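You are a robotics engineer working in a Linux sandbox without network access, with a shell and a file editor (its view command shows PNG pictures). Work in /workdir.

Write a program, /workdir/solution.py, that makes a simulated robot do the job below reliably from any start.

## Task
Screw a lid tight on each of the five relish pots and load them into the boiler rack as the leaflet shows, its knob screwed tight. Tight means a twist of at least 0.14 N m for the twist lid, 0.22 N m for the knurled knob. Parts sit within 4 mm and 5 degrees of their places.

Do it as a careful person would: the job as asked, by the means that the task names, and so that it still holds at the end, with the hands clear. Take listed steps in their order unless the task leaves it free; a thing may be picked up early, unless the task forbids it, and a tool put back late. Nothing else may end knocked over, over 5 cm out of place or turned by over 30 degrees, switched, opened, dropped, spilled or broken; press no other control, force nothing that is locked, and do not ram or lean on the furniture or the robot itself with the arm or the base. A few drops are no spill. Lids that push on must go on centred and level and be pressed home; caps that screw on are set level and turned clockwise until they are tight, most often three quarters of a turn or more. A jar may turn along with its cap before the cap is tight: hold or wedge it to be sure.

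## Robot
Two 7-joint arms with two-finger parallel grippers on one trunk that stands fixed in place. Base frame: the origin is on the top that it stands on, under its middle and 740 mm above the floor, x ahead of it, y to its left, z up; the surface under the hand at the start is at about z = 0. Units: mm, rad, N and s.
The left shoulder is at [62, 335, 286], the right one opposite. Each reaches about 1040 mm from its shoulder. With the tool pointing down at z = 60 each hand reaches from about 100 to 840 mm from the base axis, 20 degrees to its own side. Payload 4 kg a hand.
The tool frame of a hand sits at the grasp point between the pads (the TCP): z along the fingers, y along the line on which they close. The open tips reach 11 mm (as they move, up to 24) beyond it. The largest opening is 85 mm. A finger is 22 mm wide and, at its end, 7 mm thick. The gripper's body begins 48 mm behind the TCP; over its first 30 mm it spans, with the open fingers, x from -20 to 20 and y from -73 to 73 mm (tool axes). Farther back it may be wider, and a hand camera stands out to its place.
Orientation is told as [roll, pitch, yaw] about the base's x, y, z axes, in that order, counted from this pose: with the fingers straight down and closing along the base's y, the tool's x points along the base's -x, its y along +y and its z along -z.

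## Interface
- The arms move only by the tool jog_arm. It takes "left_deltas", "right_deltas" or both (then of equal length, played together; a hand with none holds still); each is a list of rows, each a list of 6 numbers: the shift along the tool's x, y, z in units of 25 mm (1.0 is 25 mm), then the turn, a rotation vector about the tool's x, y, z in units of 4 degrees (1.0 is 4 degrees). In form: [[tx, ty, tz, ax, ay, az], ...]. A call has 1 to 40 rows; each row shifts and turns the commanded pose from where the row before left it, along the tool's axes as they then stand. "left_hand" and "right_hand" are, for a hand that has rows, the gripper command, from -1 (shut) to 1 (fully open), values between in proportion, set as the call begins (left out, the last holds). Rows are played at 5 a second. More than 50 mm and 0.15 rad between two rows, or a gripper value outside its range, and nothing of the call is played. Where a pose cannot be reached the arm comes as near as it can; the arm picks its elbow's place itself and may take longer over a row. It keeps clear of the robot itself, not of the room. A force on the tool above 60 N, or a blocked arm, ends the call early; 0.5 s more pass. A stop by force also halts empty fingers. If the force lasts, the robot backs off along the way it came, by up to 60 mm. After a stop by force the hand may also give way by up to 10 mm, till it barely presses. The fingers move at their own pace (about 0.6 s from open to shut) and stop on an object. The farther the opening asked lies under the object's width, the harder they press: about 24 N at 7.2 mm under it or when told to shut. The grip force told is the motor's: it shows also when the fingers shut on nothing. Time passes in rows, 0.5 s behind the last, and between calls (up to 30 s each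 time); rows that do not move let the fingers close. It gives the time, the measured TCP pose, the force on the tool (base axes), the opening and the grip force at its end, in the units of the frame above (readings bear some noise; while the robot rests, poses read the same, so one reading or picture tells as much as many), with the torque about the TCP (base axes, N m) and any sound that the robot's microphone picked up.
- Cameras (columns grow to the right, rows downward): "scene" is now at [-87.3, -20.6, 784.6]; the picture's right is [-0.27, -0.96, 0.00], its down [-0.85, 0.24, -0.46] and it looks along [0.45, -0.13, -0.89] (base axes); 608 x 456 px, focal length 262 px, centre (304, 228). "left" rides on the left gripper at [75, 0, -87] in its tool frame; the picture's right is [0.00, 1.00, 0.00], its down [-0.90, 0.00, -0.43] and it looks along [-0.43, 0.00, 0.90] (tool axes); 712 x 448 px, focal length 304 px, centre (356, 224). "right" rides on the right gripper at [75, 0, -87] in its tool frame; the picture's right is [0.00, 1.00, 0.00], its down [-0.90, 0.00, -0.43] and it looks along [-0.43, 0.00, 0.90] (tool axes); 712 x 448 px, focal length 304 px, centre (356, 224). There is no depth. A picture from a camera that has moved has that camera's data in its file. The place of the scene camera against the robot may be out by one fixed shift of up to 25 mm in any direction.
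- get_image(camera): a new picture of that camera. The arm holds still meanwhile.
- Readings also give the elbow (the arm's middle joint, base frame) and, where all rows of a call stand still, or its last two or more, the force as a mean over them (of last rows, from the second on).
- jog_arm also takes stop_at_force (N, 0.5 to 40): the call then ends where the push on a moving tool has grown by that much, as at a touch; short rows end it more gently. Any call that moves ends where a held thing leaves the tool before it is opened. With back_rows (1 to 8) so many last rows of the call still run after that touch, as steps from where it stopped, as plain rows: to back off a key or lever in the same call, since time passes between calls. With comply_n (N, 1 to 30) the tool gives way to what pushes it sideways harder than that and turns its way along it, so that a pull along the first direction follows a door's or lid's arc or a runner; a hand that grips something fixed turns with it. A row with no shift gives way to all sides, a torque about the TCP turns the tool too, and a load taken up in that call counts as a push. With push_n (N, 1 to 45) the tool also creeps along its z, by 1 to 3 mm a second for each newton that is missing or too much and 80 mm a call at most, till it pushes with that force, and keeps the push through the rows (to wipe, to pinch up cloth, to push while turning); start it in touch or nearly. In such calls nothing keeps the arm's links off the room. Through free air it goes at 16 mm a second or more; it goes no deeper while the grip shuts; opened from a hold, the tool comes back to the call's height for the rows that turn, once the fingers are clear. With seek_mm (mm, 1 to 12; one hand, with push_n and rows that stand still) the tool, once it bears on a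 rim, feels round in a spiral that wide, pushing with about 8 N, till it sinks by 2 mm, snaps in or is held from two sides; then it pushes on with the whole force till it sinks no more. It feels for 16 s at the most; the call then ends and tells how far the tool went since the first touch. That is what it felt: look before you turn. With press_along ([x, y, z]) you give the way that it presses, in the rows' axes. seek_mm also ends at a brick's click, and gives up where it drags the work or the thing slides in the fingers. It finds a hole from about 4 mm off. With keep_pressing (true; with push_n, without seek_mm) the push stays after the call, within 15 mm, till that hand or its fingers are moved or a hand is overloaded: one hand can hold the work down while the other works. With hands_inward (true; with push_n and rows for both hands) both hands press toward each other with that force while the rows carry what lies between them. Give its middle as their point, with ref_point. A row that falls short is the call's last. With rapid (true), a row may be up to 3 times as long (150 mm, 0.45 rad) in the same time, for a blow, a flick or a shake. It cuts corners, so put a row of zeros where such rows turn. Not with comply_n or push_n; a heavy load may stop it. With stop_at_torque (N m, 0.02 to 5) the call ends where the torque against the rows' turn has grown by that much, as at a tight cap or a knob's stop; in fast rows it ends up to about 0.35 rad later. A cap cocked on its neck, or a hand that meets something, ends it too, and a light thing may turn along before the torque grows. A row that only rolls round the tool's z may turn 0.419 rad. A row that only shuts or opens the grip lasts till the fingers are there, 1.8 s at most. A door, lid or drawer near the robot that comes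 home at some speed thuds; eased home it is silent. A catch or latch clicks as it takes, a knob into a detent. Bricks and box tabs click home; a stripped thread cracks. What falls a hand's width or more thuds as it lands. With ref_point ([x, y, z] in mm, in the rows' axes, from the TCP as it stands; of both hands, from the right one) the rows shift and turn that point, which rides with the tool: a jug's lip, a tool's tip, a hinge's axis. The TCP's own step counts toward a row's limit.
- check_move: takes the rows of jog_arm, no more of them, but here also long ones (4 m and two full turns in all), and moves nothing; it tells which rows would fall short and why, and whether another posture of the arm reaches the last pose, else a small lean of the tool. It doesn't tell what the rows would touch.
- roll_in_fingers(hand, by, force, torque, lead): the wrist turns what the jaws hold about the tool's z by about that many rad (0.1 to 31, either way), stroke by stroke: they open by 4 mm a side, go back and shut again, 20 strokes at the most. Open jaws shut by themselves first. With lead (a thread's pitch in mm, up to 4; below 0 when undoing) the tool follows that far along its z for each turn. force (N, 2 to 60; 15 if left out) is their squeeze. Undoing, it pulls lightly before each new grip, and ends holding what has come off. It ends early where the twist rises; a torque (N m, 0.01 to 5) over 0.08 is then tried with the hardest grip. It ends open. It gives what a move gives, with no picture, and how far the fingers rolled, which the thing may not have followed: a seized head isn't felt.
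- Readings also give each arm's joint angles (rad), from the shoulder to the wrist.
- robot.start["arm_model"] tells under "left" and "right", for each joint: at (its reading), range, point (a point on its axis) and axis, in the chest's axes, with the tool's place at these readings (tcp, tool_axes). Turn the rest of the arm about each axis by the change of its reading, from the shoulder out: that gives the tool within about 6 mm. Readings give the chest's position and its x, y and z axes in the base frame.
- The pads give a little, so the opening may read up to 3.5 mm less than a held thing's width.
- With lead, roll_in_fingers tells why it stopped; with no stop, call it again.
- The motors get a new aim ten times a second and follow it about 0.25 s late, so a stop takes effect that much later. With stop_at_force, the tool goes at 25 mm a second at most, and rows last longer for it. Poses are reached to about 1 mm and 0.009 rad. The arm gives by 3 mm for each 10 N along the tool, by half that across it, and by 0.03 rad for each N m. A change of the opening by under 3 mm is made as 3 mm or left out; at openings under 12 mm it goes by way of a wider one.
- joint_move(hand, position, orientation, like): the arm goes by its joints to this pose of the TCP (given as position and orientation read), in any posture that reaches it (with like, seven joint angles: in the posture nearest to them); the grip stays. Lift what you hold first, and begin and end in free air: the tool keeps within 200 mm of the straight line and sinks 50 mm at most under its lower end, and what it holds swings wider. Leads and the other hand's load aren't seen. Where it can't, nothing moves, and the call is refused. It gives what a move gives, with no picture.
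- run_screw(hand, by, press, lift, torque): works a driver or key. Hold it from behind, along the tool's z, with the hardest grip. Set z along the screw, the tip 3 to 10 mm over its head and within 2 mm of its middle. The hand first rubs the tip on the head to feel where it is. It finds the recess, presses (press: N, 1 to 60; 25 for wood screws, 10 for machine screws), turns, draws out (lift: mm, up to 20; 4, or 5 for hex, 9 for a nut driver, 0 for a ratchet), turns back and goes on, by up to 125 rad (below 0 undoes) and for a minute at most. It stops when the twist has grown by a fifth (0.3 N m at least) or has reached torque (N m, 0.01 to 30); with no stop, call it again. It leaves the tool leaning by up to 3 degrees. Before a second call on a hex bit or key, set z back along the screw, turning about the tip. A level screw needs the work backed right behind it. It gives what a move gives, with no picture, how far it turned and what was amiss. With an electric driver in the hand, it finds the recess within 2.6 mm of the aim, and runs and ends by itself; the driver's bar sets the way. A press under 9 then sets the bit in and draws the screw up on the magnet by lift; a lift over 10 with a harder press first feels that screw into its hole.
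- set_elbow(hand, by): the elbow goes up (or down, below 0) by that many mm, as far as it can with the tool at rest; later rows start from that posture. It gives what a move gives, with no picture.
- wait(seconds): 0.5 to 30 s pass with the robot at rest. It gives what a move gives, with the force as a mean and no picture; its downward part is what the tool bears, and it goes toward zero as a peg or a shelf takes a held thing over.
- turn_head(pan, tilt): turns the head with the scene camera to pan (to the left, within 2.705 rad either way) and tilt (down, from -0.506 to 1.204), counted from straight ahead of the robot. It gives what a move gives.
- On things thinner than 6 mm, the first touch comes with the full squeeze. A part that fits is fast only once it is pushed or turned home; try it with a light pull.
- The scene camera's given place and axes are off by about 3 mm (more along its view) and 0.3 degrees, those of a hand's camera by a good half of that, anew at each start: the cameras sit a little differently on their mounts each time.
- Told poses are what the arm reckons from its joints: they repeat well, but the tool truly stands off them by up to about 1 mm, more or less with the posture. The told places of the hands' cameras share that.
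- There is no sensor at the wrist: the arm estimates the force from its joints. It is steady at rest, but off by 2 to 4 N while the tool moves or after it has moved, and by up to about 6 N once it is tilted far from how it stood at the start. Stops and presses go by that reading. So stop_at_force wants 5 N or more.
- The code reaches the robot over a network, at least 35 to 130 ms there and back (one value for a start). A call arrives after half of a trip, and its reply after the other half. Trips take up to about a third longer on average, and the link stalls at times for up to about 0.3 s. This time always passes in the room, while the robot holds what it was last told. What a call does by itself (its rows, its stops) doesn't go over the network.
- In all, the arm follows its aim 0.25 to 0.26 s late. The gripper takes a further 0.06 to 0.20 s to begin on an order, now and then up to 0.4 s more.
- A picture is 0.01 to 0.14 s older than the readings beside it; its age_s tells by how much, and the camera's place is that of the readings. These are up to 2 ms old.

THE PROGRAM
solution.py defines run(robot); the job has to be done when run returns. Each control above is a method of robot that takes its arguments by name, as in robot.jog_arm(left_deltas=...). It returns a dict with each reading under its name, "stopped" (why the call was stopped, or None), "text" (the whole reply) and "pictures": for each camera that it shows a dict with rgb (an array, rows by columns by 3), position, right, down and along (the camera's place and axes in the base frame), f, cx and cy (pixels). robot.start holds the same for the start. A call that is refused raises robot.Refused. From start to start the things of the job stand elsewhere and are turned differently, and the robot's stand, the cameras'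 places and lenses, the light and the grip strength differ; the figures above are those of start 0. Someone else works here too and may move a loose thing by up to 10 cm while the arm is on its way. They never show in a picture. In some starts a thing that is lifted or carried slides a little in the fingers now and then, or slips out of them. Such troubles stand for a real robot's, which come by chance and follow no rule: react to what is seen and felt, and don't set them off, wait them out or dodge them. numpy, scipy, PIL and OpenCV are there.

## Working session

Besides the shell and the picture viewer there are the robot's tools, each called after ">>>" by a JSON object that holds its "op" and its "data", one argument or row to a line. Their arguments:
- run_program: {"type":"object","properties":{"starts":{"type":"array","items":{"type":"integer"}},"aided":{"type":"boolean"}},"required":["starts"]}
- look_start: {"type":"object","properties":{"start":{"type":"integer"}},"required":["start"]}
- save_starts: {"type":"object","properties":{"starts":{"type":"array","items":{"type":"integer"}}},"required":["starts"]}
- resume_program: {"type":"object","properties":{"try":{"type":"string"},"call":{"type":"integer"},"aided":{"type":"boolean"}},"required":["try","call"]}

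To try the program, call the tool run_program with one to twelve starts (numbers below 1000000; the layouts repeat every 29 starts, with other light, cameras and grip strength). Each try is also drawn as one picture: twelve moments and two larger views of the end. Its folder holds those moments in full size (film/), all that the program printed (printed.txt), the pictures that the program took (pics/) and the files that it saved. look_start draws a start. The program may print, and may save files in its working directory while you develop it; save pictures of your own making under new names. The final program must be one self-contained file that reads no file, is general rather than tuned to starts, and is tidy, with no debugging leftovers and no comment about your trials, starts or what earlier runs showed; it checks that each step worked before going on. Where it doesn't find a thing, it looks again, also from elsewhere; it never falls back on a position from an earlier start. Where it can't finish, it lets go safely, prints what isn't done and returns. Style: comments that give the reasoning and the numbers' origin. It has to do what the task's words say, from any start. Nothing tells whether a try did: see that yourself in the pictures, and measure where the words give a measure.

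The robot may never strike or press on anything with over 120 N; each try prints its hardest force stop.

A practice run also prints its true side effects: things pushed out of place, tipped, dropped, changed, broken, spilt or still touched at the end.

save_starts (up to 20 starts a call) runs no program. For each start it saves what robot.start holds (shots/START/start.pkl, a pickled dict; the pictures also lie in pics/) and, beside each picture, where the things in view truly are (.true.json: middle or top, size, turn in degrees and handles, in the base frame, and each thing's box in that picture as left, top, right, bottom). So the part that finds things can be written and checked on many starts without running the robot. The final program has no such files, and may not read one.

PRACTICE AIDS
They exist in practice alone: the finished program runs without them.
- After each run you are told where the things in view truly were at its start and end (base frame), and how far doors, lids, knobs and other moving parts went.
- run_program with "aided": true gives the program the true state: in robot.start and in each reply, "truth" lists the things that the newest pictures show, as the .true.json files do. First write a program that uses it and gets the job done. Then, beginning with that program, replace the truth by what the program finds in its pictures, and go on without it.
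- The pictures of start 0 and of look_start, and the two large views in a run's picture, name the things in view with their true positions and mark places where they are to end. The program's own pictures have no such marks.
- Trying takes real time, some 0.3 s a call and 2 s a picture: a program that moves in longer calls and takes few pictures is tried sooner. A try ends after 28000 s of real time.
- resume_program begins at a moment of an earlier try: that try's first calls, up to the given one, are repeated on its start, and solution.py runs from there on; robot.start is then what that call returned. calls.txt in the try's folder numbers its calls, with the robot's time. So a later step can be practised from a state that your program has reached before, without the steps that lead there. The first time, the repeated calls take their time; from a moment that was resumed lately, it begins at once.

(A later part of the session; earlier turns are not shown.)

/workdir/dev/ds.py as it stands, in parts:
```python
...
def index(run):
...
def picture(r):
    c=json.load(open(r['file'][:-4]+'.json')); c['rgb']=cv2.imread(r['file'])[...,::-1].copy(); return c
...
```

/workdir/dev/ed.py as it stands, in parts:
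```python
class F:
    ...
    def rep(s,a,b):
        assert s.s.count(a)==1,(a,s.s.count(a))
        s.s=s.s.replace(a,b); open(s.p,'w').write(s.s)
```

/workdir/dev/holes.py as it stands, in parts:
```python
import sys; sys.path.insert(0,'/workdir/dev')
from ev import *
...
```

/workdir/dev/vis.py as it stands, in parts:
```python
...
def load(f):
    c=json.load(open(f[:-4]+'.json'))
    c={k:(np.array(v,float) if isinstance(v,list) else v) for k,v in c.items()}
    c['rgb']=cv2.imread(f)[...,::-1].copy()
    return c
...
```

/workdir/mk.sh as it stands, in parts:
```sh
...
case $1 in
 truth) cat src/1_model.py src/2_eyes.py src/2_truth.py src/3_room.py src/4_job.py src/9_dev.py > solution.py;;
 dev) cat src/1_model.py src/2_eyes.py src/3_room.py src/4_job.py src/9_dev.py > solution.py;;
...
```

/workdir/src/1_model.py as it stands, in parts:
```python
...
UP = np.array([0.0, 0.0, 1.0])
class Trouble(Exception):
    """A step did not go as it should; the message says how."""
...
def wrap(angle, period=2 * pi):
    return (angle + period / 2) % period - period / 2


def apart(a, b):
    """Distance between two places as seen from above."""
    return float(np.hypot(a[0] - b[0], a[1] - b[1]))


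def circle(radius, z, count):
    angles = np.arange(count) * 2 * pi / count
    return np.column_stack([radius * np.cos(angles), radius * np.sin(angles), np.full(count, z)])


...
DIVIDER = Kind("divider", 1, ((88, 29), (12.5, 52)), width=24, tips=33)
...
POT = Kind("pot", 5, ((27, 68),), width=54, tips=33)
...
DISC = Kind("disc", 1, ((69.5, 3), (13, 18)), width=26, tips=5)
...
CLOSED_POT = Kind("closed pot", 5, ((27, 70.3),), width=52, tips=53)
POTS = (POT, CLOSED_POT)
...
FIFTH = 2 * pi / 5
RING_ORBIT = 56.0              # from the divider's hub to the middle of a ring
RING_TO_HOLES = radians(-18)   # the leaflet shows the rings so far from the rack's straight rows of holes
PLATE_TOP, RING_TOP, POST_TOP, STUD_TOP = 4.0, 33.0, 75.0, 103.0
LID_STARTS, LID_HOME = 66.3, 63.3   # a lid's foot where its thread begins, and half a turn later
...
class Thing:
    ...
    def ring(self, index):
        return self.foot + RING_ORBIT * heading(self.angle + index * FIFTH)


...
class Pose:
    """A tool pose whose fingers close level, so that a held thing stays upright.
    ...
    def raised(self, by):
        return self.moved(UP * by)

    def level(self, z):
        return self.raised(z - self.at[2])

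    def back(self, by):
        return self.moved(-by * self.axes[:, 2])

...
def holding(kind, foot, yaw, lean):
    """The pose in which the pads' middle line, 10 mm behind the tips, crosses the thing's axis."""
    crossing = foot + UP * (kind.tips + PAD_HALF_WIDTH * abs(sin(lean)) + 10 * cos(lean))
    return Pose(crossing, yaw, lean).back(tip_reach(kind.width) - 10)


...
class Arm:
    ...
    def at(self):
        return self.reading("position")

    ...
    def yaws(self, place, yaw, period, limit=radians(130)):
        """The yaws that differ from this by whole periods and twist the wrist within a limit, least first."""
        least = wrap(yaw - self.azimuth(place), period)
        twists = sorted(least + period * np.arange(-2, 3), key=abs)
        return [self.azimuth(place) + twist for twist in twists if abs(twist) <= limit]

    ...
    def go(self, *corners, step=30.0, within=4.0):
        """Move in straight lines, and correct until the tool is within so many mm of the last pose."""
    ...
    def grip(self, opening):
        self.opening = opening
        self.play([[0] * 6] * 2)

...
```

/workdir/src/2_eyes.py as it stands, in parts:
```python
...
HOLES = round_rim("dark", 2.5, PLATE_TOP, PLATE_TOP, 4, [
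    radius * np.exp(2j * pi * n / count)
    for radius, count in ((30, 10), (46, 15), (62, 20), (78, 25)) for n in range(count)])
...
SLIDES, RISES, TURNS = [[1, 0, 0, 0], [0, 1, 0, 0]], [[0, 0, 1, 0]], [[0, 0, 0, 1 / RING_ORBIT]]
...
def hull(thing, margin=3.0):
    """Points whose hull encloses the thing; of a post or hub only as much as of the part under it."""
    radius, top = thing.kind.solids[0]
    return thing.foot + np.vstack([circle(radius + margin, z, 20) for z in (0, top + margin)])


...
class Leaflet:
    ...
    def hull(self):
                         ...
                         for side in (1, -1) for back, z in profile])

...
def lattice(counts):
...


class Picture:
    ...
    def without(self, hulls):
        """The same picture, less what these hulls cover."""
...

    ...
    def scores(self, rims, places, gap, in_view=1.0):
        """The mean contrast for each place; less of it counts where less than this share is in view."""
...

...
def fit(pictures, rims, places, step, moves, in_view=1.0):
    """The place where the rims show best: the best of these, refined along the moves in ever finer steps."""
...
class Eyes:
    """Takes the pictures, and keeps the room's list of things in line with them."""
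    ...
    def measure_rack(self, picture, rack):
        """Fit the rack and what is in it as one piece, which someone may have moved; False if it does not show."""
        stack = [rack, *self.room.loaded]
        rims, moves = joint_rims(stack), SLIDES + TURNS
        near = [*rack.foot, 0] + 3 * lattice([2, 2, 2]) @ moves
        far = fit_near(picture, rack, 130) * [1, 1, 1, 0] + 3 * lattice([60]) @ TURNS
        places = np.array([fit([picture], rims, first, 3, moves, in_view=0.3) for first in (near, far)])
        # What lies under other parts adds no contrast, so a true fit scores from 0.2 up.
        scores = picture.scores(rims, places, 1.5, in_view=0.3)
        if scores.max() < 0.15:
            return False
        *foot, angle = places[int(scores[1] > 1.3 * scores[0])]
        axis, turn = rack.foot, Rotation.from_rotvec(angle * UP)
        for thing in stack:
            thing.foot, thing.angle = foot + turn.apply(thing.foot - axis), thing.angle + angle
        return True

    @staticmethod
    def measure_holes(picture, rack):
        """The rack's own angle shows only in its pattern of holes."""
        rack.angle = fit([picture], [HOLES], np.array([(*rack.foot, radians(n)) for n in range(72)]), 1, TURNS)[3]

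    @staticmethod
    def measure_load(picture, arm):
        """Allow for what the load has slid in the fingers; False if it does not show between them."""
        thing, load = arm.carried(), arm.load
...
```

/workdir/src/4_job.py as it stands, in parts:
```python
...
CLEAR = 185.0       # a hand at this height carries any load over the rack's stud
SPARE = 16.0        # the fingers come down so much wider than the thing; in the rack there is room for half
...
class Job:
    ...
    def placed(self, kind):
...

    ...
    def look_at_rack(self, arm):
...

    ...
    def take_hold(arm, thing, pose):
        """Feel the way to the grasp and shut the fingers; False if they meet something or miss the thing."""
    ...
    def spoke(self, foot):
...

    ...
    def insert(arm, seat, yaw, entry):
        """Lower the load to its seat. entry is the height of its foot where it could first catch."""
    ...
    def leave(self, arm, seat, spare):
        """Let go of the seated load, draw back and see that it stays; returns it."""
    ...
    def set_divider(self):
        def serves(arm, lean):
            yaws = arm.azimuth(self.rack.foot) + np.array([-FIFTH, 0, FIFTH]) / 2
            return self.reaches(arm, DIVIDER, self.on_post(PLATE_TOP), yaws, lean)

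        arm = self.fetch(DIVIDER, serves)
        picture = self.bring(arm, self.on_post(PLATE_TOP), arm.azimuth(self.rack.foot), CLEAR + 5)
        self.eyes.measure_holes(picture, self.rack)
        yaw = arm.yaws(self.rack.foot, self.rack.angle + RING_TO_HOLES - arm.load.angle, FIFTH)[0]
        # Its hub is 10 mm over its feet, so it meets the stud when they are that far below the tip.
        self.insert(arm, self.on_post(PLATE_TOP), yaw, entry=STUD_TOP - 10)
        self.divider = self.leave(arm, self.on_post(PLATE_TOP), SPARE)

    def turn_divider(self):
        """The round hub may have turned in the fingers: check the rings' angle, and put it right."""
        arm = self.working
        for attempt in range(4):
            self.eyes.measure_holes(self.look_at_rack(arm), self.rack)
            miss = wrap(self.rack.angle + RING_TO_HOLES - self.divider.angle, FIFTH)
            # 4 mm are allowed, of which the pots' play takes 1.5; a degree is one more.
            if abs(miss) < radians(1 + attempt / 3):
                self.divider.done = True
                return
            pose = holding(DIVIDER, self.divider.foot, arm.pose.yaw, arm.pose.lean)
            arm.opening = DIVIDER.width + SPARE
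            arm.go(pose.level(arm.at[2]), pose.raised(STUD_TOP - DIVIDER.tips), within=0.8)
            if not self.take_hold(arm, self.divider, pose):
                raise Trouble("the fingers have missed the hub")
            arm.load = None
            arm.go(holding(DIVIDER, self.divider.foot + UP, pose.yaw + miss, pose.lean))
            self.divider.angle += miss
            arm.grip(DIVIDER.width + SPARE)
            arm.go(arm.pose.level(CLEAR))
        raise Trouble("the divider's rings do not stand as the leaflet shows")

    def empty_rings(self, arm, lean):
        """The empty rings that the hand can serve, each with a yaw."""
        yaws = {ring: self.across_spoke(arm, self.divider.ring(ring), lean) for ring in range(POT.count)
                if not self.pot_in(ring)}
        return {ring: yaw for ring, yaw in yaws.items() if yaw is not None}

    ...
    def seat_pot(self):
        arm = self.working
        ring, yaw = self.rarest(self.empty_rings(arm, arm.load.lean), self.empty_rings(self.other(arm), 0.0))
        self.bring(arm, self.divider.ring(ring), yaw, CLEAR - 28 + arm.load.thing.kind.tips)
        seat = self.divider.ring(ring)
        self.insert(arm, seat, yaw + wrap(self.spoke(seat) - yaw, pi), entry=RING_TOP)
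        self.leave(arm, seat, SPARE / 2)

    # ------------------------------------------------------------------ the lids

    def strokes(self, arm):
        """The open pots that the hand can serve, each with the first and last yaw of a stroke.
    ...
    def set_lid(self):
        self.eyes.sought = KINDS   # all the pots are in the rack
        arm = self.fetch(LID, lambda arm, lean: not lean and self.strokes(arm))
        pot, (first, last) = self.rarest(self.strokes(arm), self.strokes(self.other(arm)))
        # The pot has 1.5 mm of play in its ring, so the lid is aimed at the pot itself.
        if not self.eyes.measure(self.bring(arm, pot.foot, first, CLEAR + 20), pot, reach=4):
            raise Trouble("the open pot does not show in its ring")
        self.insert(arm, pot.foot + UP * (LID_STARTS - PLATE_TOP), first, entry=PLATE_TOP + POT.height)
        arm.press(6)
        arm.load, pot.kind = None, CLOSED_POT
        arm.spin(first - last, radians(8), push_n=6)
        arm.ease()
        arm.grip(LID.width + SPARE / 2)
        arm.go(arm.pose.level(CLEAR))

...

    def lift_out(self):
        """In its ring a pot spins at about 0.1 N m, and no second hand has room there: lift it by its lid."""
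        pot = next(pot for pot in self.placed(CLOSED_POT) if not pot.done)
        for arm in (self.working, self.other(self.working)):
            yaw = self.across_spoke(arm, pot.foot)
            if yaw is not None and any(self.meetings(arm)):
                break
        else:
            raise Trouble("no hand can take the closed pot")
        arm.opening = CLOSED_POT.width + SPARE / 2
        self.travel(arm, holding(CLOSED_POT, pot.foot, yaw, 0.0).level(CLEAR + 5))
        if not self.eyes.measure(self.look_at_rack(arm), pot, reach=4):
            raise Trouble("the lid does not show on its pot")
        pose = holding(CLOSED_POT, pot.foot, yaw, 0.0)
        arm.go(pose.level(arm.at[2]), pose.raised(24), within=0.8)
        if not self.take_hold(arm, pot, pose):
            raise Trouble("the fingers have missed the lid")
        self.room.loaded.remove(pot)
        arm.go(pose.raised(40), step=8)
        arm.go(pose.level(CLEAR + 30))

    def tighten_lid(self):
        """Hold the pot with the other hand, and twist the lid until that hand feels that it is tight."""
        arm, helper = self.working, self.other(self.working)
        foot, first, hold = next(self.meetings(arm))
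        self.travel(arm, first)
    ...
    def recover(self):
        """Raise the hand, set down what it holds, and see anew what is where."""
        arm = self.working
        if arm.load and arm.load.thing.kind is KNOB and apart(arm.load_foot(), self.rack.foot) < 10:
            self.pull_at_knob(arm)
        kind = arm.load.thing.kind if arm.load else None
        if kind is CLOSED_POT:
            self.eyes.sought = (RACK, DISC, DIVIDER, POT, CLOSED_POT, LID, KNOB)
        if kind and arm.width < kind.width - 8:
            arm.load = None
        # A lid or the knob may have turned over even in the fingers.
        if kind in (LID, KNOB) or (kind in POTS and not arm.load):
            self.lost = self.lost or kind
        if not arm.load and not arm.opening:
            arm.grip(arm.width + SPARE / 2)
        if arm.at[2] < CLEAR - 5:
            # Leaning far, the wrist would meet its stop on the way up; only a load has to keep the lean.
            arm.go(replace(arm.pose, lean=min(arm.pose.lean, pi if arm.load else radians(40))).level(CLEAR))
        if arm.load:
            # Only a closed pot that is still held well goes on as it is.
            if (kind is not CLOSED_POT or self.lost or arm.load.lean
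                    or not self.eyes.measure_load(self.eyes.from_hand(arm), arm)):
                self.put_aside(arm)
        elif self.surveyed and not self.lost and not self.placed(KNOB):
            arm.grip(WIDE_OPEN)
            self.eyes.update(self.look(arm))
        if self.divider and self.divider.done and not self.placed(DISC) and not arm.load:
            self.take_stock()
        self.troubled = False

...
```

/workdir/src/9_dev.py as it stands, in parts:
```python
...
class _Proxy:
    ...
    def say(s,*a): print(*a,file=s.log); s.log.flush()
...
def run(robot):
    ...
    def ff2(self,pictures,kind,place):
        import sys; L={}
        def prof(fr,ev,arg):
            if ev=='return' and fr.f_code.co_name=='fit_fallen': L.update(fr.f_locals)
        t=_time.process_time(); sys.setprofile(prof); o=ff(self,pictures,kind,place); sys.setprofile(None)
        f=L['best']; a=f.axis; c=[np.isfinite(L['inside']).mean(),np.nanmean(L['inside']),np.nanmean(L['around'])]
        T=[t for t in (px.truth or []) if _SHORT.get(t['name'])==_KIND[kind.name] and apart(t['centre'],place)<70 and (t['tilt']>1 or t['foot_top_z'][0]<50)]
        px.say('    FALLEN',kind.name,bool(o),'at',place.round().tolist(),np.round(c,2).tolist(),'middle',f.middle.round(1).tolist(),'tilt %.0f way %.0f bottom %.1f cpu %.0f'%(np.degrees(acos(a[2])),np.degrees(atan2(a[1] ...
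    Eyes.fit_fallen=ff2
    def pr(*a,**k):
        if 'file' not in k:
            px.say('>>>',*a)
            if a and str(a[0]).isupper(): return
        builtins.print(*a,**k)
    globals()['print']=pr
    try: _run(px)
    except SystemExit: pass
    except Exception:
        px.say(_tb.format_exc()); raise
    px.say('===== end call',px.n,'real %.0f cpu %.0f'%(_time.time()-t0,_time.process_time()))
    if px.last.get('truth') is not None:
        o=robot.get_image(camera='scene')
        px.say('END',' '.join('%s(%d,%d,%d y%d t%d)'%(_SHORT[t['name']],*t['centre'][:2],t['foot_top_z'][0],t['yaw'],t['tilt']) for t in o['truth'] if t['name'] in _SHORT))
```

```bash
cd /workdir && rm -rf src_053 && cp -r src src_053 && cat > /tmp/e5.py <<'EOF'
import sys; sys.path.insert(0,'/workdir/dev')
from ed import F
f=F('1_model.py')
f.rep('''def circle(radius, z, count):''','''def swung(place, axis, angle):
    """The place after a turn about the vertical through another."""
    return axis + Rotation.from_rotvec(angle * UP).apply(place - axis)


def circle(radius, z, count):''')
f.rep("RING_ORBIT = 56.0              # from the divider's hub to the middle of a ring\n","RING_ORBIT = 56.0              # from the divider's hub to the middle of a ring\nRING_PLAY = 1.5                # how far a pot can stand from that middle\n")
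f=F('2_eyes.py')
f.rep('''        *foot, angle = places[int(scores[1] > 1.3 * scores[0])]
        axis, turn = rack.foot, Rotation.from_rotvec(angle * UP)
        for thing in stack:
            thing.foot, thing.angle = foot + turn.apply(thing.foot - axis), thing.angle + angle
        return True

    @staticmethod
    def measure_holes(picture, rack):
        """The rack's own angle shows only in its pattern of holes."""
        rack.angle = fit([picture], [HOLES], np.array([(*rack.foot, radians(n)) for n in range(72)]), 1, TURNS)[3]
''','''        *foot, angle = places[int(scores[1] > 1.3 * scores[0])]
        axis, moved = rack.foot, apart(foot, rack.foot) > 12
        for thing in stack:
            thing.foot = swung(thing.foot, axis, angle) + foot - axis
            # The divider turns freely on the post, but the heavy rack turns only if it is moved.
            thing.angle += angle * (moved or thing is not rack)
        return True

    def measure_holes(self, picture, rack):
        """The rack's own angle shows only in its holes. Round pots only the outer ones show, 14 degrees apart."""
        pots = [hull(thing, margin=1.0) for thing in self.room.loaded if thing.kind in POTS]
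        places = [*rack.foot, rack.angle] + lattice([6 if pots else 36]) @ TURNS
        rack.angle = fit([picture.without(pots)], [HOLES], places, 1, TURNS)[3]
''')
f=F('4_job.py')
a=f.s.index("    def turn_divider(self):"); b=f.s.index("    def empty_rings(")
f.rep(f.s[a:b],'''    def off_pattern(self, angle):
        """The turn from this heading to the nearest one in which the leaflet shows a ring."""
        return wrap(self.rack.angle + RING_TO_HOLES - angle, FIFTH)

    def turn_divider(self):
        """Check the rings' angle and put it right: the round hub may turn in the fingers, and pots jostle them."""
        for attempt in range(4):
            self.eyes.measure_holes(self.look_at_rack(self.working), self.rack)
            miss = self.off_pattern(self.divider.angle)
            # 4 mm are allowed, of which the pots' play takes 1.5; a degree is one more.
            if abs(miss) < radians(1 + attempt / 3):
                self.divider.done = True
                return
            arm = self.turn_by_pot(miss) if self.placed(CLOSED_POT) else self.turn_by_hub(miss)
            arm.go(arm.pose.level(CLEAR))
        raise Trouble("the divider's rings do not stand as the leaflet shows")

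    def turn_by_hub(self, angle):
        arm = self.working
        pose = holding(DIVIDER, self.divider.foot, arm.pose.yaw, arm.pose.lean)
        arm.opening = DIVIDER.width + SPARE
        arm.go(pose.level(arm.at[2]), pose.raised(STUD_TOP - DIVIDER.tips), within=0.8)
        if not self.take_hold(arm, self.divider, pose):
            raise Trouble("the fingers have missed the hub")
        arm.load = None
        arm.go(holding(DIVIDER, self.divider.foot + UP, pose.yaw + angle, pose.lean))
        self.divider.angle += angle
        arm.grip(DIVIDER.width + SPARE)
        return arm

    def turn_by_pot(self, angle):
        """The pots bar the way to the hub, so one of them pushes its ring round.

        It goes past its place by its own play and that of the pots that are dragged along, and then back.
        """
        pot = copy(self.placed(CLOSED_POT)[-1])
        arm, pose = self.take_by_lid(pot)
        arm.load, home = None, self.off_pattern(self.spoke(pot.foot))
        for turn in (home + np.sign(angle) * 2 * RING_PLAY / RING_ORBIT, home):
            arm.go(Pose(swung(pose.at, self.rack.foot, turn), pose.yaw + turn), step=2)
        arm.grip(CLOSED_POT.width + SPARE / 2)
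        return arm

''')
f.rep('''        yaw = arm.yaws(self.rack.foot, self.rack.angle + RING_TO_HOLES - arm.load.angle, FIFTH)[0]
''','''        yaw = arm.yaws(self.rack.foot, self.off_pattern(arm.load.angle), FIFTH)[0]
''')
f.rep('''        self.leave(arm, seat, SPARE / 2)

''','''        self.leave(arm, seat, SPARE / 2)
        # After the last pot nothing more will jostle the rings, so their angle is due for another check.
        self.divider.done = sum(pot.done for pot in self.placed(CLOSED_POT)) < POT.count

''')
f.rep('''        # The pot has 1.5 mm of play in its ring, so the lid is aimed at the pot itself.''','''        # The pot has play in its ring, so the lid is aimed at the pot itself.''')
f.rep('''    def lift_out(self):
        """In its ring a pot spins at about 0.1 N m, and no second hand has room there: lift it by its lid."""
        pot = next(pot for pot in self.placed(CLOSED_POT) if not pot.done)
        for arm in''','''    def take_by_lid(self, pot):
        """Grip a closed pot in its ring; returns the hand and its pose."""
        for arm in''')
f.rep('''            raise Trouble("the fingers have missed the lid")
        self.room.loaded.remove(pot)
''','''            raise Trouble("the fingers have missed the lid")
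        return arm, pose

    def lift_out(self):
        """In its ring a pot spins at about 0.1 N m, and no second hand has room there: lift it by its lid."""
        pot = next(pot for pot in self.placed(CLOSED_POT) if not pot.done)
        arm, pose = self.take_by_lid(pot)
        self.room.loaded.remove(pot)
''')
f.rep("        if self.divider and self.divider.done and not self.placed(DISC) and not arm.load:","        if self.divider and not self.placed(DISC) and not arm.load:")
f=F('9_dev.py')
f.rep('''    Eyes.fit_fallen=ff2
''','''    Eyes.fit_fallen=ff2
    mh=Eyes.measure_holes
    def mh2(self,picture,rack):
        a=rack.angle; mh(self,picture,rack); j=px.job; T={t['name']:t['yaw'] for t in px.truth or []}
        px.say('    HOLES changed %.1f'%np.degrees(wrap(rack.angle-a,FIFTH)),'miss %.1f'%np.degrees(j.off_pattern(j.divider.angle)) if j.divider else '','true miss',-((T.get('ring divider',0)-T.get('boiler rack',0)+36)%72-36))
    Eyes.measure_holes=mh2
''')
EOF
python /tmp/e5.py && ./mk.sh dev && for r in 226 235 232; do grep "=====" runs/053_start$r/log.txt | tail -6 | sed 's/ real.*//' | tr '\n' ';'; echo; done
```

```text
===== tightening a lid call 526;===== seating a pot call 555;===== setting the disc call 567;===== setting the knob call 613;===== tightening the knob call 640;===== end call 720;
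===== tightening a lid call 503;===== seating a pot call 535;===== setting the disc call 548;===== setting the knob call 568;===== tightening the knob call 596;===== end call 663;
===== tightening a lid call 491;===== seating a pot call 517;===== setting the disc call 525;===== setting the knob call 545;===== tightening the knob call 566;===== end call 637;
```

```bash
cd /workdir && ls && ls runs | tail -20 && cat mk.sh && wc -l src/*.py solution.py
```

```text
dev
lay.py
mk.sh
pics
runs
shots
solution.py
src
src_030
src_040
src_053
start0
v
049_start219
049_start220
049_start221
049_start222
049_start223
050_start223
051_start223
052_start223
053_start224
053_start225
053_start226
053_start227
053_start228
053_start229
053_start230
053_start231
053_start232
053_start233
053_start234
053_start235
#!/bin/bash
# mk.sh truth|dev|final
cd /workdir
case $1 in
 truth) cat src/1_model.py src/2_eyes.py src/2_truth.py src/3_room.py src/4_job.py src/9_dev.py > solution.py;;
 dev) cat src/1_model.py src/2_eyes.py src/3_room.py src/4_job.py src/9_dev.py > solution.py;;
 final) cat src/1_model.py src/2_eyes.py src/3_room.py src/4_job.py > solution.py;;
esac
python -c "import solution"
   454 src/1_model.py
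   536 src/2_eyes.py
    52 src/2_truth.py
   149 src/3_room.py
   915 src/4_job.py
   122 src/9_dev.py
  2176 solution.py
  4404 total
```

```bash
cd /workdir && cat src/4_job.py | head -520
```

```text
# ---------------------------------------------------------------------------- the job

LEANS = np.radians([0, -10, 12, -20, 24, -30, 34, 42, 50, 58, 65])   # tried in turn until a thing is in reach
RACK_LEAN = radians(25)   # with more lean the camera sees little of the rack, so a stopover is better
LOOK_BACK = 130.0   # from so far behind a grasp the hand camera shows the largest part whole
CLEAR = 185.0       # a hand at this height carries any load over the rack's stud
SPARE = 16.0        # the fingers come down so much wider than the thing; in the rack there is room for half
MISREAD = 3.5       # the pads give, so the opening may read so far from a held thing's width
LIFT = 15.0         # a thing leaves and nears the table straight up and down for so far
LID_STROKE = radians(60)     # the last 24 degrees of the thread, and what the pads give
KNOB_STROKE = radians(225)   # five of the knob's eight flats, so that each grip meets two


@dataclass
class Grasp:
    arm: Arm
    pose: Pose
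    merit: float


class Job:
    def __init__(self, robot):
        self.link = Link(robot)
        self.arms = [Arm(self.link, "left"), Arm(self.link, "right")]
        self.room = Room(self.arms)
        self.eyes = Eyes(self.link, self.room)
        self.parking = {}
        self.rack = self.divider = None
        self.surveyed = self.troubled = False
        self.lost = None              # the kind of a part that may lie any way up
        self.working = self.arms[0]   # the arm that was last sent somewhere
        self.tried = Counter()        # how often each grasp was chosen: a repeat counts against it

    def placed(self, kind):
        return self.room.known(kind, self.room.loaded)

    def to_do(self):
        """The steps that are still due, in the leaflet's order; what the rack and the hand hold decides."""
        load, closed, knob = self.working.load, self.placed(CLOSED_POT), self.placed(KNOB)
        slack = load and load.thing.kind is CLOSED_POT and not load.thing.done
        steps = [(self.troubled, "clearing up", self.recover),
                 (not self.surveyed, "finding the parts", self.begin),
                 (self.lost, "retrieving a part", self.retrieve),
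                 (not self.divider, "setting the divider", self.set_divider),
                 (not (self.divider and self.divider.done), "turning the divider", self.turn_divider),
                 (slack and not load.lean and any(self.meetings(self.working)), "tightening a lid", self.tighten_lid),
                 (load, "seating a pot", self.seat_pot),
                 (len(self.placed(POT) + closed) < POT.count, "fetching the pots", self.fetch_pot),
                 (not all(pot.done for pot in closed), "lifting a pot to tighten its lid", self.lift_out),
                 (len(closed) < POT.count, "setting the lids", self.set_lid),
                 (not self.placed(DISC), "setting the disc", self.set_disc),
                 (not knob, "setting the knob", self.set_knob),
                 (not (knob and knob[0].done), "tightening the knob", self.tighten_knob)]
        return [(name, step) for due, name, step in steps if due]

    # ------------------------------------------------------------------ moving about

    def travel(self, arm, goal):
        """Park the other arm, then take a clear way to the goal."""
        self.park(self.other(arm))
        self.working = arm
        self.untangle(arm)
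        self.take_way(arm, goal)
        if self.untangle(arm):
            self.take_way(arm, goal)

    def untangle(self, arm):
        """Close to its base an arm may turn over, which leaves its joints near their stops. True if it had."""
        if arm.load or not arm.turned_over:
            return False
        try:
            self.take_way(arm, self.aloft(arm, -10))
        except Trouble:
            arm.go(arm.pose.level(Leaflet.HEIGHT + 80))
        arm.unwind(self.aloft(arm, -10))
        return True

    def take_way(self, arm, goal):
        shunned = []
        while len(shunned) < 6 and (way := self.room.way(arm, goal, shunned)):
            poses = arm.sweep(way, 28.0 if arm.load else 40.0)[1:]
            if arm.can_follow(poses):
                # Beside the wall the elbow is checked every few rows.
                rows, stray = (6, 35) if self.room.from_wall(arm.shoulder) < 200 else (len(poses), 90)
                for first in range(0, len(poses), rows):
                    arm.follow(poses[first:first + rows])
                    arm.lift_elbow(stray)
                if np.linalg.norm(arm.at - goal.at) > 4:
                    arm.go(goal)
                return
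            shunned.append(way)
        raise Trouble(f"no clear way for the {arm.name} arm")

    def other(self, arm):
        return self.arms[arm is self.arms[0]]

    def park(self, arm):
        if np.linalg.norm(arm.at - self.parking[arm].at) > 10:
            self.untangle(arm)
            self.take_way(arm, self.parking[arm])

    @staticmethod
    def aloft(arm, outward, distance=380.0, lean=0.0):
        """A pose high over the leaflet, so many degrees to the arm's own side."""
        azimuth = arm.side * radians(outward)
        return Pose(arm.shoulder + distance * heading(azimuth), azimuth, lean).level(400)

    # ------------------------------------------------------------------ finding things

    def look(self, arm):
        """Take a picture with this hand, and check the hold on its load."""
        picture = self.eyes.from_hand(arm)
        if not arm.load:
            return picture
        kind = arm.load.thing.kind
        if abs(arm.width - kind.width) > MISREAD or not self.eyes.measure_load(picture, arm):
            raise Trouble(f"the {kind.name} has slipped in the fingers")
        # The divider hides little: the rack shows through its rings.
        return picture if kind is DIVIDER else picture.without([hull(arm.carried())])

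    def look_at_rack(self, arm):
        picture, expected = self.look(arm), self.rack.foot
        if not self.eyes.measure_rack(picture, self.rack):
            raise Trouble("the rack does not show")
        if apart(self.rack.foot, expected) > 12:
            raise Trouble("the rack has been moved")
        return picture

    def begin(self):
        """Find the table, the leaflet and the parts, and true up the hand cameras on the rack."""
        for arm in self.arms:
            # Straight up first; turned inwards, the hand is then clear of a wall on either side.
            arm.go(arm.pose.level(400))
        for arm in sorted(self.arms, key=lambda arm: arm.side * arm.at[1], reverse=True):
            arm.unwind(self.aloft(arm, -10))
        from_head, from_hands = [self.eyes.from_head(pan) for pan in HEAD_PANS], []
        for arm in self.arms:
            from_hands.append(self.look(arm))
            arm.go(self.aloft(arm, -10, 560, radians(35)))
            from_hands.append(self.look(arm))
            arm.go(self.aloft(arm, -10))
        self.eyes.map_room(from_head, from_hands)
        for arm in self.arms:
            for outward, distance in ((25, 380), (10, 380), (0, 380), (-10, 400), (-20, 430)):
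                self.parking[arm] = self.aloft(arm, outward, distance)
                if self.room.wall_gap(arm, [arm.spheres(self.parking[arm], WIDE_OPEN)]) > 15:
                    break
            self.room.rest(arm, self.parking[arm], WIDE_OPEN)
        self.search({kind: kind.count for kind in KINDS})
        if not self.room.known(RACK):
            raise Trouble("no rack in sight")
        self.rack = self.room.known(RACK)[0]
        for arm in self.arms:
            self.true_up(arm)
        self.surveyed = True

    def views(self):
        """Pictures of the table from one place after another."""
        if self.surveyed:
            yield from map(self.eyes.from_head, HEAD_PANS)
        for (distance, lean), outward, arm in product(((420, 0), (600, 25), (280, 0), (760, 45)),
                                                      (-40, 30, -10, -75), self.arms):
            pose = self.aloft(arm, outward, distance, radians(lean)).level(330)
            if self.room.gap(arm, [pose], WIDE_OPEN) > 10 and self.room.way(arm, pose):
                self.travel(arm, pose)
                yield self.look(arm)

    def search(self, wanted):
        """Look round until so many loose parts of each kind are known."""
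        views = self.views()
        while any(len(self.room.known(kind)) < count for kind, count in wanted.items()):
            picture = next(views, None)
            if not picture:
                self.eyes.refuted = []
                return
            self.eyes.update(picture)

    def true_up(self, arm):
        """Look at the rack from two opposite sides: the camera's own error changes sign between them."""
        pictures = []
        for _ in range(6):
            pose = Pose(self.rack.foot + UP * 175, arm.azimuth(self.rack.foot) + radians(80 if pictures else -80))
            if self.room.gap(arm, [pose], WIDE_OPEN) < 10:
                return
            self.travel(arm, pose)
            picture = self.look(arm)
            self.eyes.update(picture)
            if not self.eyes.measure_rack(picture, self.rack) or apart(self.rack.foot, pose.at) > 12:
                pictures = []
            elif pictures:
                return self.eyes.calibrate(arm, [*pictures, picture], self.rack)
            else:
                pictures = [picture]
        raise Trouble("could not measure the rack")

    # ------------------------------------------------------------------ picking up and putting down

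    def room_at(self, arm, thing, pose):
        """The least gap as the open fingers come up to the thing along their own line."""
        return self.room.gap(arm, pose.approach(), thing.kind.width + SPARE, ignore=[thing])

    def grasp(self, arm, thing, foot, lean):
        """The best grasp with this lean on the thing at that place, or None."""
        grasps = []
        for twist in range(-105, 106, 15):
            pose = holding(thing.kind, foot, arm.azimuth(foot) + radians(twist), lean)
            if arm.joints(pose):
                gap = min(self.room_at(arm, thing, pose),
                          self.room.gap(arm, [pose.back(LOOK_BACK)], WIDE_OPEN, ignore=[thing]) - 4)
                # Room beyond 14 mm is no gain; twist, lean and a long reach all cost accuracy.
                cost = abs(twist) * (0.04 + 0.1 * abs(lean)) + 15 * abs(lean) + 0.01 * apart(foot, arm.shoulder)
                if gap > 2:
                    grasps.append(Grasp(arm, pose, min(gap, 14) - cost - 20 * arm.winds(pose)))
        for grasp in sorted(grasps, key=lambda grasp: -grasp.merit):
            load, lifted = Load(thing, grasp.pose.axes.T @ (foot - grasp.pose.at), lean, 0.0), grasp.pose.raised(LIFT)
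            if arm.joints(lifted) and any(True for _ in self.room.exits(arm, lifted, thing.kind.width, load)):
                return grasp
        return None

    def plan(self, thing, serves):
        """The thing, a grasp for it, and a stopover if that hand cannot take it straight in; or None.

        serves(arm, lean) tells whether a hand that holds it so can put it into the rack.
        """
        def key(grasp):
            return thing, grasp.arm, grasp.pose.lean

        def direct(grasp):
            return bool(abs(grasp.pose.lean) < RACK_LEAN and serves(grasp.arm, grasp.pose.lean))

        def worth(grasp):
            return grasp.merit + 40 * direct(grasp) + 2 * (grasp.arm is self.working) - 5 * self.tried[key(grasp)]

        grasps = []
        for arm in self.arms:
            found = (self.grasp(arm, thing, thing.foot, lean) for lean in LEANS)
            grasps += islice(filter(None, found), 3)
        takers = [arm for arm in self.arms if serves(arm, 0.0)]
        for grasp in sorted(grasps, key=worth, reverse=True):
            if not self.room.way(grasp.arm, grasp.pose.back(LOOK_BACK)):
                continue
            stopover = None if direct(grasp) else self.resting_place(thing, grasp.arm, grasp.pose.lean, takers)
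            if stopover or serves(grasp.arm, grasp.pose.lean):
                self.tried[key(grasp)] += 1
                return thing, grasp, stopover
        return None

    def resting_place(self, thing, arm, lean, takers):
        """A free place and yaw where this hand can set the thing down and one of the takers take it."""
        def cost(entry):
            place, space = entry
            cramp = arm.cramp(Pose(place, arm.azimuth(place), max(lean, 0.0)))
            return apart(place, thing.foot) + apart(place, self.rack.foot) - 4 * min(space, 60) + 3 * cramp

        def well_in_reach(taker, place):
            return 300 < apart(place, taker.shoulder) < 650

        for place, _ in sorted(self.room.free_places(thing), key=cost):
            if any(well_in_reach(taker, place) for taker in takers):
                giving = self.grasp(arm, thing, place, lean)
                if giving and any(self.grasp(taker, thing, place, 0.0) for taker in takers):
                    return place, giving.pose.yaw
        return None

    def fetch(self, kind, serves):
        """Get a thing of that kind into a hand that can put it into the rack; returns that hand."""
        near = self.rack.foot
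        for _ in range(8):
            self.search({kind: 1})
            things = sorted(self.room.known(kind), key=lambda thing: apart(thing.foot, near))
            plan = next(filter(None, (self.plan(thing, serves) for thing in things)), None)
            if not plan:
                break
            thing, grasp, stopover = plan
            if not self.pick(grasp, thing):
                near = thing.foot
            elif stopover:
                self.put_down(grasp.arm, *stopover)
                near = stopover[0]
            else:
                return grasp.arm
        # They may be likenesses seen from afar, or lie another way up: the next try looks anew.
        self.refute(things)
        self.lost = kind if kind in SHAPES else None
        raise Trouble(f"no {kind.name} {'can be brought to the rack' if things else 'is in sight'}")

    def refute(self, things):
        self.room.loose = [thing for thing in self.room.loose if thing not in things]
        self.eyes.refuted += things

    def pick(self, grasp, thing):
        """Look, grasp and lift. False if the thing was not where it was thought to be."""
        arm, kind, expected = grasp.arm, thing.kind, thing.foot
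        arm.opening = WIDE_OPEN
        self.travel(arm, grasp.pose.back(LOOK_BACK))
        picture = self.look(arm)
        self.eyes.update(picture)
        if apart(thing.foot, expected) > 20:
            return False
        if thing not in self.room.loose or not self.eyes.measure(picture, thing):
            self.refute([thing])
            return False
        pose = holding(kind, thing.foot, grasp.pose.yaw, grasp.pose.lean)
        if self.room_at(arm, thing, pose) < 1:
            return False
        # One more look with the tips just over it, since someone may have moved it meanwhile.
        arm.opening = kind.width + SPARE
        short = min((kind.height - kind.tips + 14) / cos(pose.lean), 60)
        arm.go(pose.back(LOOK_BACK - 30), pose.back(short), within=0.8)
        if not (self.eyes.confirm(self.look(arm), thing) and self.take_hold(arm, thing, pose)):
            arm.opening = kind.width + SPARE
            arm.follow([arm.pose] * 2)
            arm.go(pose.back(90))
            return False
        self.room.loose.remove(thing)
        arm.go(pose.raised(LIFT), step=6)
        return True

    @staticmethod
    def take_hold(arm, thing, pose):
        """Feel the way to the grasp and shut the fingers; False if they meet something or miss the thing."""
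        # The force estimate jumps now and then, so a touch counts only if it comes again.
        if arm.feel(pose, 3.5) and arm.feel(pose):
            return False
        arm.grip(0)
        if abs(arm.width - thing.kind.width) > MISREAD:
            return False
        # The pads have drawn it to the middle between them.
        arm.load = Load(thing, arm.axes.T @ (thing.foot - arm.at) * [1, 0, 1], pose.lean, thing.angle - pose.yaw)
        return True

    def put_down(self, arm, place, yaw):
        """Set the load on the table. A part that may not be upright stays lost until it is examined."""
        low = arm.pose_for(place + UP * (LIFT + 5), yaw)
        # After a mishap the load may hang lower than is thought, by as much as a pot under a lid.
        high = low.raised(POT.height)
        self.travel(arm, high if self.troubled and self.room.gap(arm, [high], arm.width) > 5 else low)
        if not self.lost:
            self.eyes.measure_load(self.eyes.from_hand(arm), arm)
        for _ in range(3):
            if not arm.feel(arm.pose_for(place - UP * 4, yaw)) or arm.load_foot()[2] < 3:
                break
        thing = self.let_go(arm, SPARE)
        thing.foot[2], thing.blur = 0.0, 3.0
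        if not self.lost:
            self.room.loose.append(thing)
        arm.go(arm.pose.back(90))

    def put_aside(self, arm):
        place = self.resting_place(arm.load.thing, arm, arm.load.lean, self.arms)
        if not place:
            raise Trouble(f"no free place for the {arm.load.thing.kind.name}")
        self.put_down(arm, *place)

    @staticmethod
    def let_go(arm, spare):
        thing, arm.load = arm.carried(), None
        arm.grip(thing.kind.width + spare)
        return thing

    # ------------------------------------------------------------------ putting things into the rack

    def reaches(self, arm, kind, foot, yaws, lean=0.0):
        """Whether the hand has room to hold a thing at this seat, and over it, in all these yaws."""
        poses = [holding(kind, foot, yaw, lean) for yaw in yaws]
        poses += [pose.level(205) for pose in poses]
        # The fingers' way between the loaded parts is fixed by the choice of yaws.
        ignore = self.room.loaded + ([] if kind is POT else [self.rack])
        return self.room.gap(arm, poses, kind.width + SPARE / 2, ignore=ignore) > 3

    def on_post(self, z):
        return self.rack.foot + UP * z

    def spoke(self, foot):
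        return atan2(foot[1] - self.rack.foot[1], foot[0] - self.rack.foot[0])

    def across_spoke(self, arm, foot, lean=0.0):
        """A yaw in which the hand can hold a pot in the ring at this place, or None.

        Only fingers that close across the ring's spoke fit between the post and the other pots.
        """
        return next((yaw for yaw in arm.yaws(foot, self.spoke(foot), pi) if self.reaches(arm, POT, foot, [yaw], lean)),
                    None)

    @staticmethod
    def rarest(mine, others):
        """Of the seats that this arm can serve, those that the other one cannot go first."""
        if not mine:
            raise Trouble("no seat is in reach")
        return min(mine.items(), key=lambda item: item[0] in others)

    def bring(self, arm, seat, yaw, height, back=None):
        """Carry the load over its seat, and measure the rack and the hold there; returns the picture.

        A hand that leans forwards stays back, or its load would hide the seat.
        """
        back = max(0.0, 130 * tan(arm.load.lean)) if back is None else back
        over = arm.pose_for(seat, yaw).level(height)
        poses = [over.moved(-share * back * heading(yaw)) for share in (1, 0.7, 0.4, 0)]
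        clear = (pose for pose in poses if self.room.gap(arm, [pose], arm.width, arm.load) > 5)
        self.travel(arm, next(clear, over))
        return self.look_at_rack(arm)

    @staticmethod
    def insert(arm, seat, yaw, entry):
        """Lower the load to its seat. entry is the height of its foot where it could first catch."""
        seated, drop = arm.pose_for(seat, yaw), entry - seat[2]
        arm.go(seated.level(arm.at[2]), seated.raised(drop + 7), within=0.6)
        for attempt in range(4):
            if attempt:
                arm.press(8, seek_mm=2 + attempt)
            arm.feel(arm.pose.raised(seat[2] - 3 - arm.load_foot()[2]))
            # The foot's height is known to a mm or two; the more often the seek finds it held, the more is allowed.
            if arm.load_foot()[2] - seat[2] < max(min(drop / 2, 6), 1.2 * attempt):
                return
        # A thread may have caught all the same, and would drag the rest along: a pull after turning will tell.
        if arm.load.thing.kind not in (LID, KNOB):
            raise Trouble(f"the {arm.load.thing.kind.name} does not go down to its seat")

    def leave(self, arm, seat, spare):
        """Let go of the seated load, draw back and see that it stays; returns it."""
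        thing = replace(self.let_go(arm, spare), foot=seat)
        self.room.loaded.append(thing)
        arm.go(arm.pose.level(CLEAR))
        picture = self.look_at_rack(arm)
        if not self.eyes.confirm(picture, thing):
            self.room.loaded.remove(thing)
            raise Trouble(f"the {thing.kind.name} does not show in its place")
        return thing

    def set_divider(self):
        def serves(arm, lean):
            yaws = arm.azimuth(self.rack.foot) + np.array([-FIFTH, 0, FIFTH]) / 2
            return self.reaches(arm, DIVIDER, self.on_post(PLATE_TOP), yaws, lean)

        arm = self.fetch(DIVIDER, serves)
        picture = self.bring(arm, self.on_post(PLATE_TOP), arm.azimuth(self.rack.foot), CLEAR + 5)
        self.eyes.measure_holes(picture, self.rack)
        yaw = arm.yaws(self.rack.foot, self.off_pattern(arm.load.angle), FIFTH)[0]
        # Its hub is 10 mm over its feet, so it meets the stud when they are that far below the tip.
        self.insert(arm, self.on_post(PLATE_TOP), yaw, entry=STUD_TOP - 10)
        self.divider = self.leave(arm, self.on_post(PLATE_TOP), SPARE)

    def off_pattern(self, angle):
        """The turn from this heading to the nearest one in which the leaflet shows a ring."""
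        return wrap(self.rack.angle + RING_TO_HOLES - angle, FIFTH)

    def turn_divider(self):
        """Check the rings' angle and put it right: the round hub may turn in the fingers, and pots jostle them."""
        for attempt in range(4):
            self.eyes.measure_holes(self.look_at_rack(self.working), self.rack)
            miss = self.off_pattern(self.divider.angle)
            # 4 mm are allowed, of which the pots' play takes 1.5; a degree is one more.
            if abs(miss) < radians(1 + attempt / 3):
                self.divider.done = True
                return
            arm = self.turn_by_pot(miss) if self.placed(CLOSED_POT) else self.turn_by_hub(miss)
            arm.go(arm.pose.level(CLEAR))
        raise Trouble("the divider's rings do not stand as the leaflet shows")

    def turn_by_hub(self, angle):
        arm = self.working
        pose = holding(DIVIDER, self.divider.foot, arm.pose.yaw, arm.pose.lean)
        arm.opening = DIVIDER.width + SPARE
        arm.go(pose.level(arm.at[2]), pose.raised(STUD_TOP - DIVIDER.tips), within=0.8)
        if not self.take_hold(arm, self.divider, pose):
            raise Trouble("the fingers have missed the hub")
        arm.load = None
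        arm.go(holding(DIVIDER, self.divider.foot + UP, pose.yaw + angle, pose.lean))
        self.divider.angle += angle
        arm.grip(DIVIDER.width + SPARE)
        return arm

    def turn_by_pot(self, angle):
        """The pots bar the way to the hub, so one of them pushes its ring round.

        It goes past its place by its own play and that of the pots that are dragged along, and then back.
        """
        pot = copy(self.placed(CLOSED_POT)[-1])
        arm, pose = self.take_by_lid(pot)
        arm.load, home = None, self.off_pattern(self.spoke(pot.foot))
        for turn in (home + np.sign(angle) * 2 * RING_PLAY / RING_ORBIT, home):
            arm.go(Pose(swung(pose.at, self.rack.foot, turn), pose.yaw + turn), step=2)
        arm.grip(CLOSED_POT.width + SPARE / 2)
        return arm

    def empty_rings(self, arm, lean):
        """The empty rings that the hand can serve, each with a yaw."""
        yaws = {ring: self.across_spoke(arm, self.divider.ring(ring), lean) for ring in range(POT.count)
                if not self.pot_in(ring)}
        return {ring: yaw for ring, yaw in yaws.items() if yaw is not None}

    def pot_in(self, ring):
        pots = self.placed(POT) + self.placed(CLOSED_POT)
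        return next((pot for pot in pots if apart(pot.foot, self.divider.ring(ring)) < POT.radius), None)

    def fetch_pot(self):
        self.fetch(CLOSED_POT if CLOSED_POT in self.eyes.sought else POT, self.empty_rings)

    def seat_pot(self):
        arm = self.working
        ring, yaw = self.rarest(self.empty_rings(arm, arm.load.lean), self.empty_rings(self.other(arm), 0.0))
        self.bring(arm, self.divider.ring(ring), yaw, CLEAR - 28 + arm.load.thing.kind.tips)
        seat = self.divider.ring(ring)
        self.insert(arm, seat, yaw + wrap(self.spoke(seat) - yaw, pi), entry=RING_TOP)
        self.leave(arm, seat, SPARE / 2)
        # After the last pot nothing more will jostle the rings, so their angle is due for another check.
        self.divider.done = sum(pot.done for pot in self.placed(CLOSED_POT)) < POT.count

    # ------------------------------------------------------------------ the lids

    def strokes(self, arm):
        """The open pots that the hand can serve, each with the first and last yaw of a stroke.

        The thread is half a turn long: the stroke takes nearly all of that if there is room.
        It ends with the fingers along or across the spoke, where they can open between the lids.
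        """
        found = {}
        for pot, stroke in product(self.placed(POT), np.radians([170, 125, 80])):
            foot = pot.foot + UP * (LID_HOME - PLATE_TOP)
```

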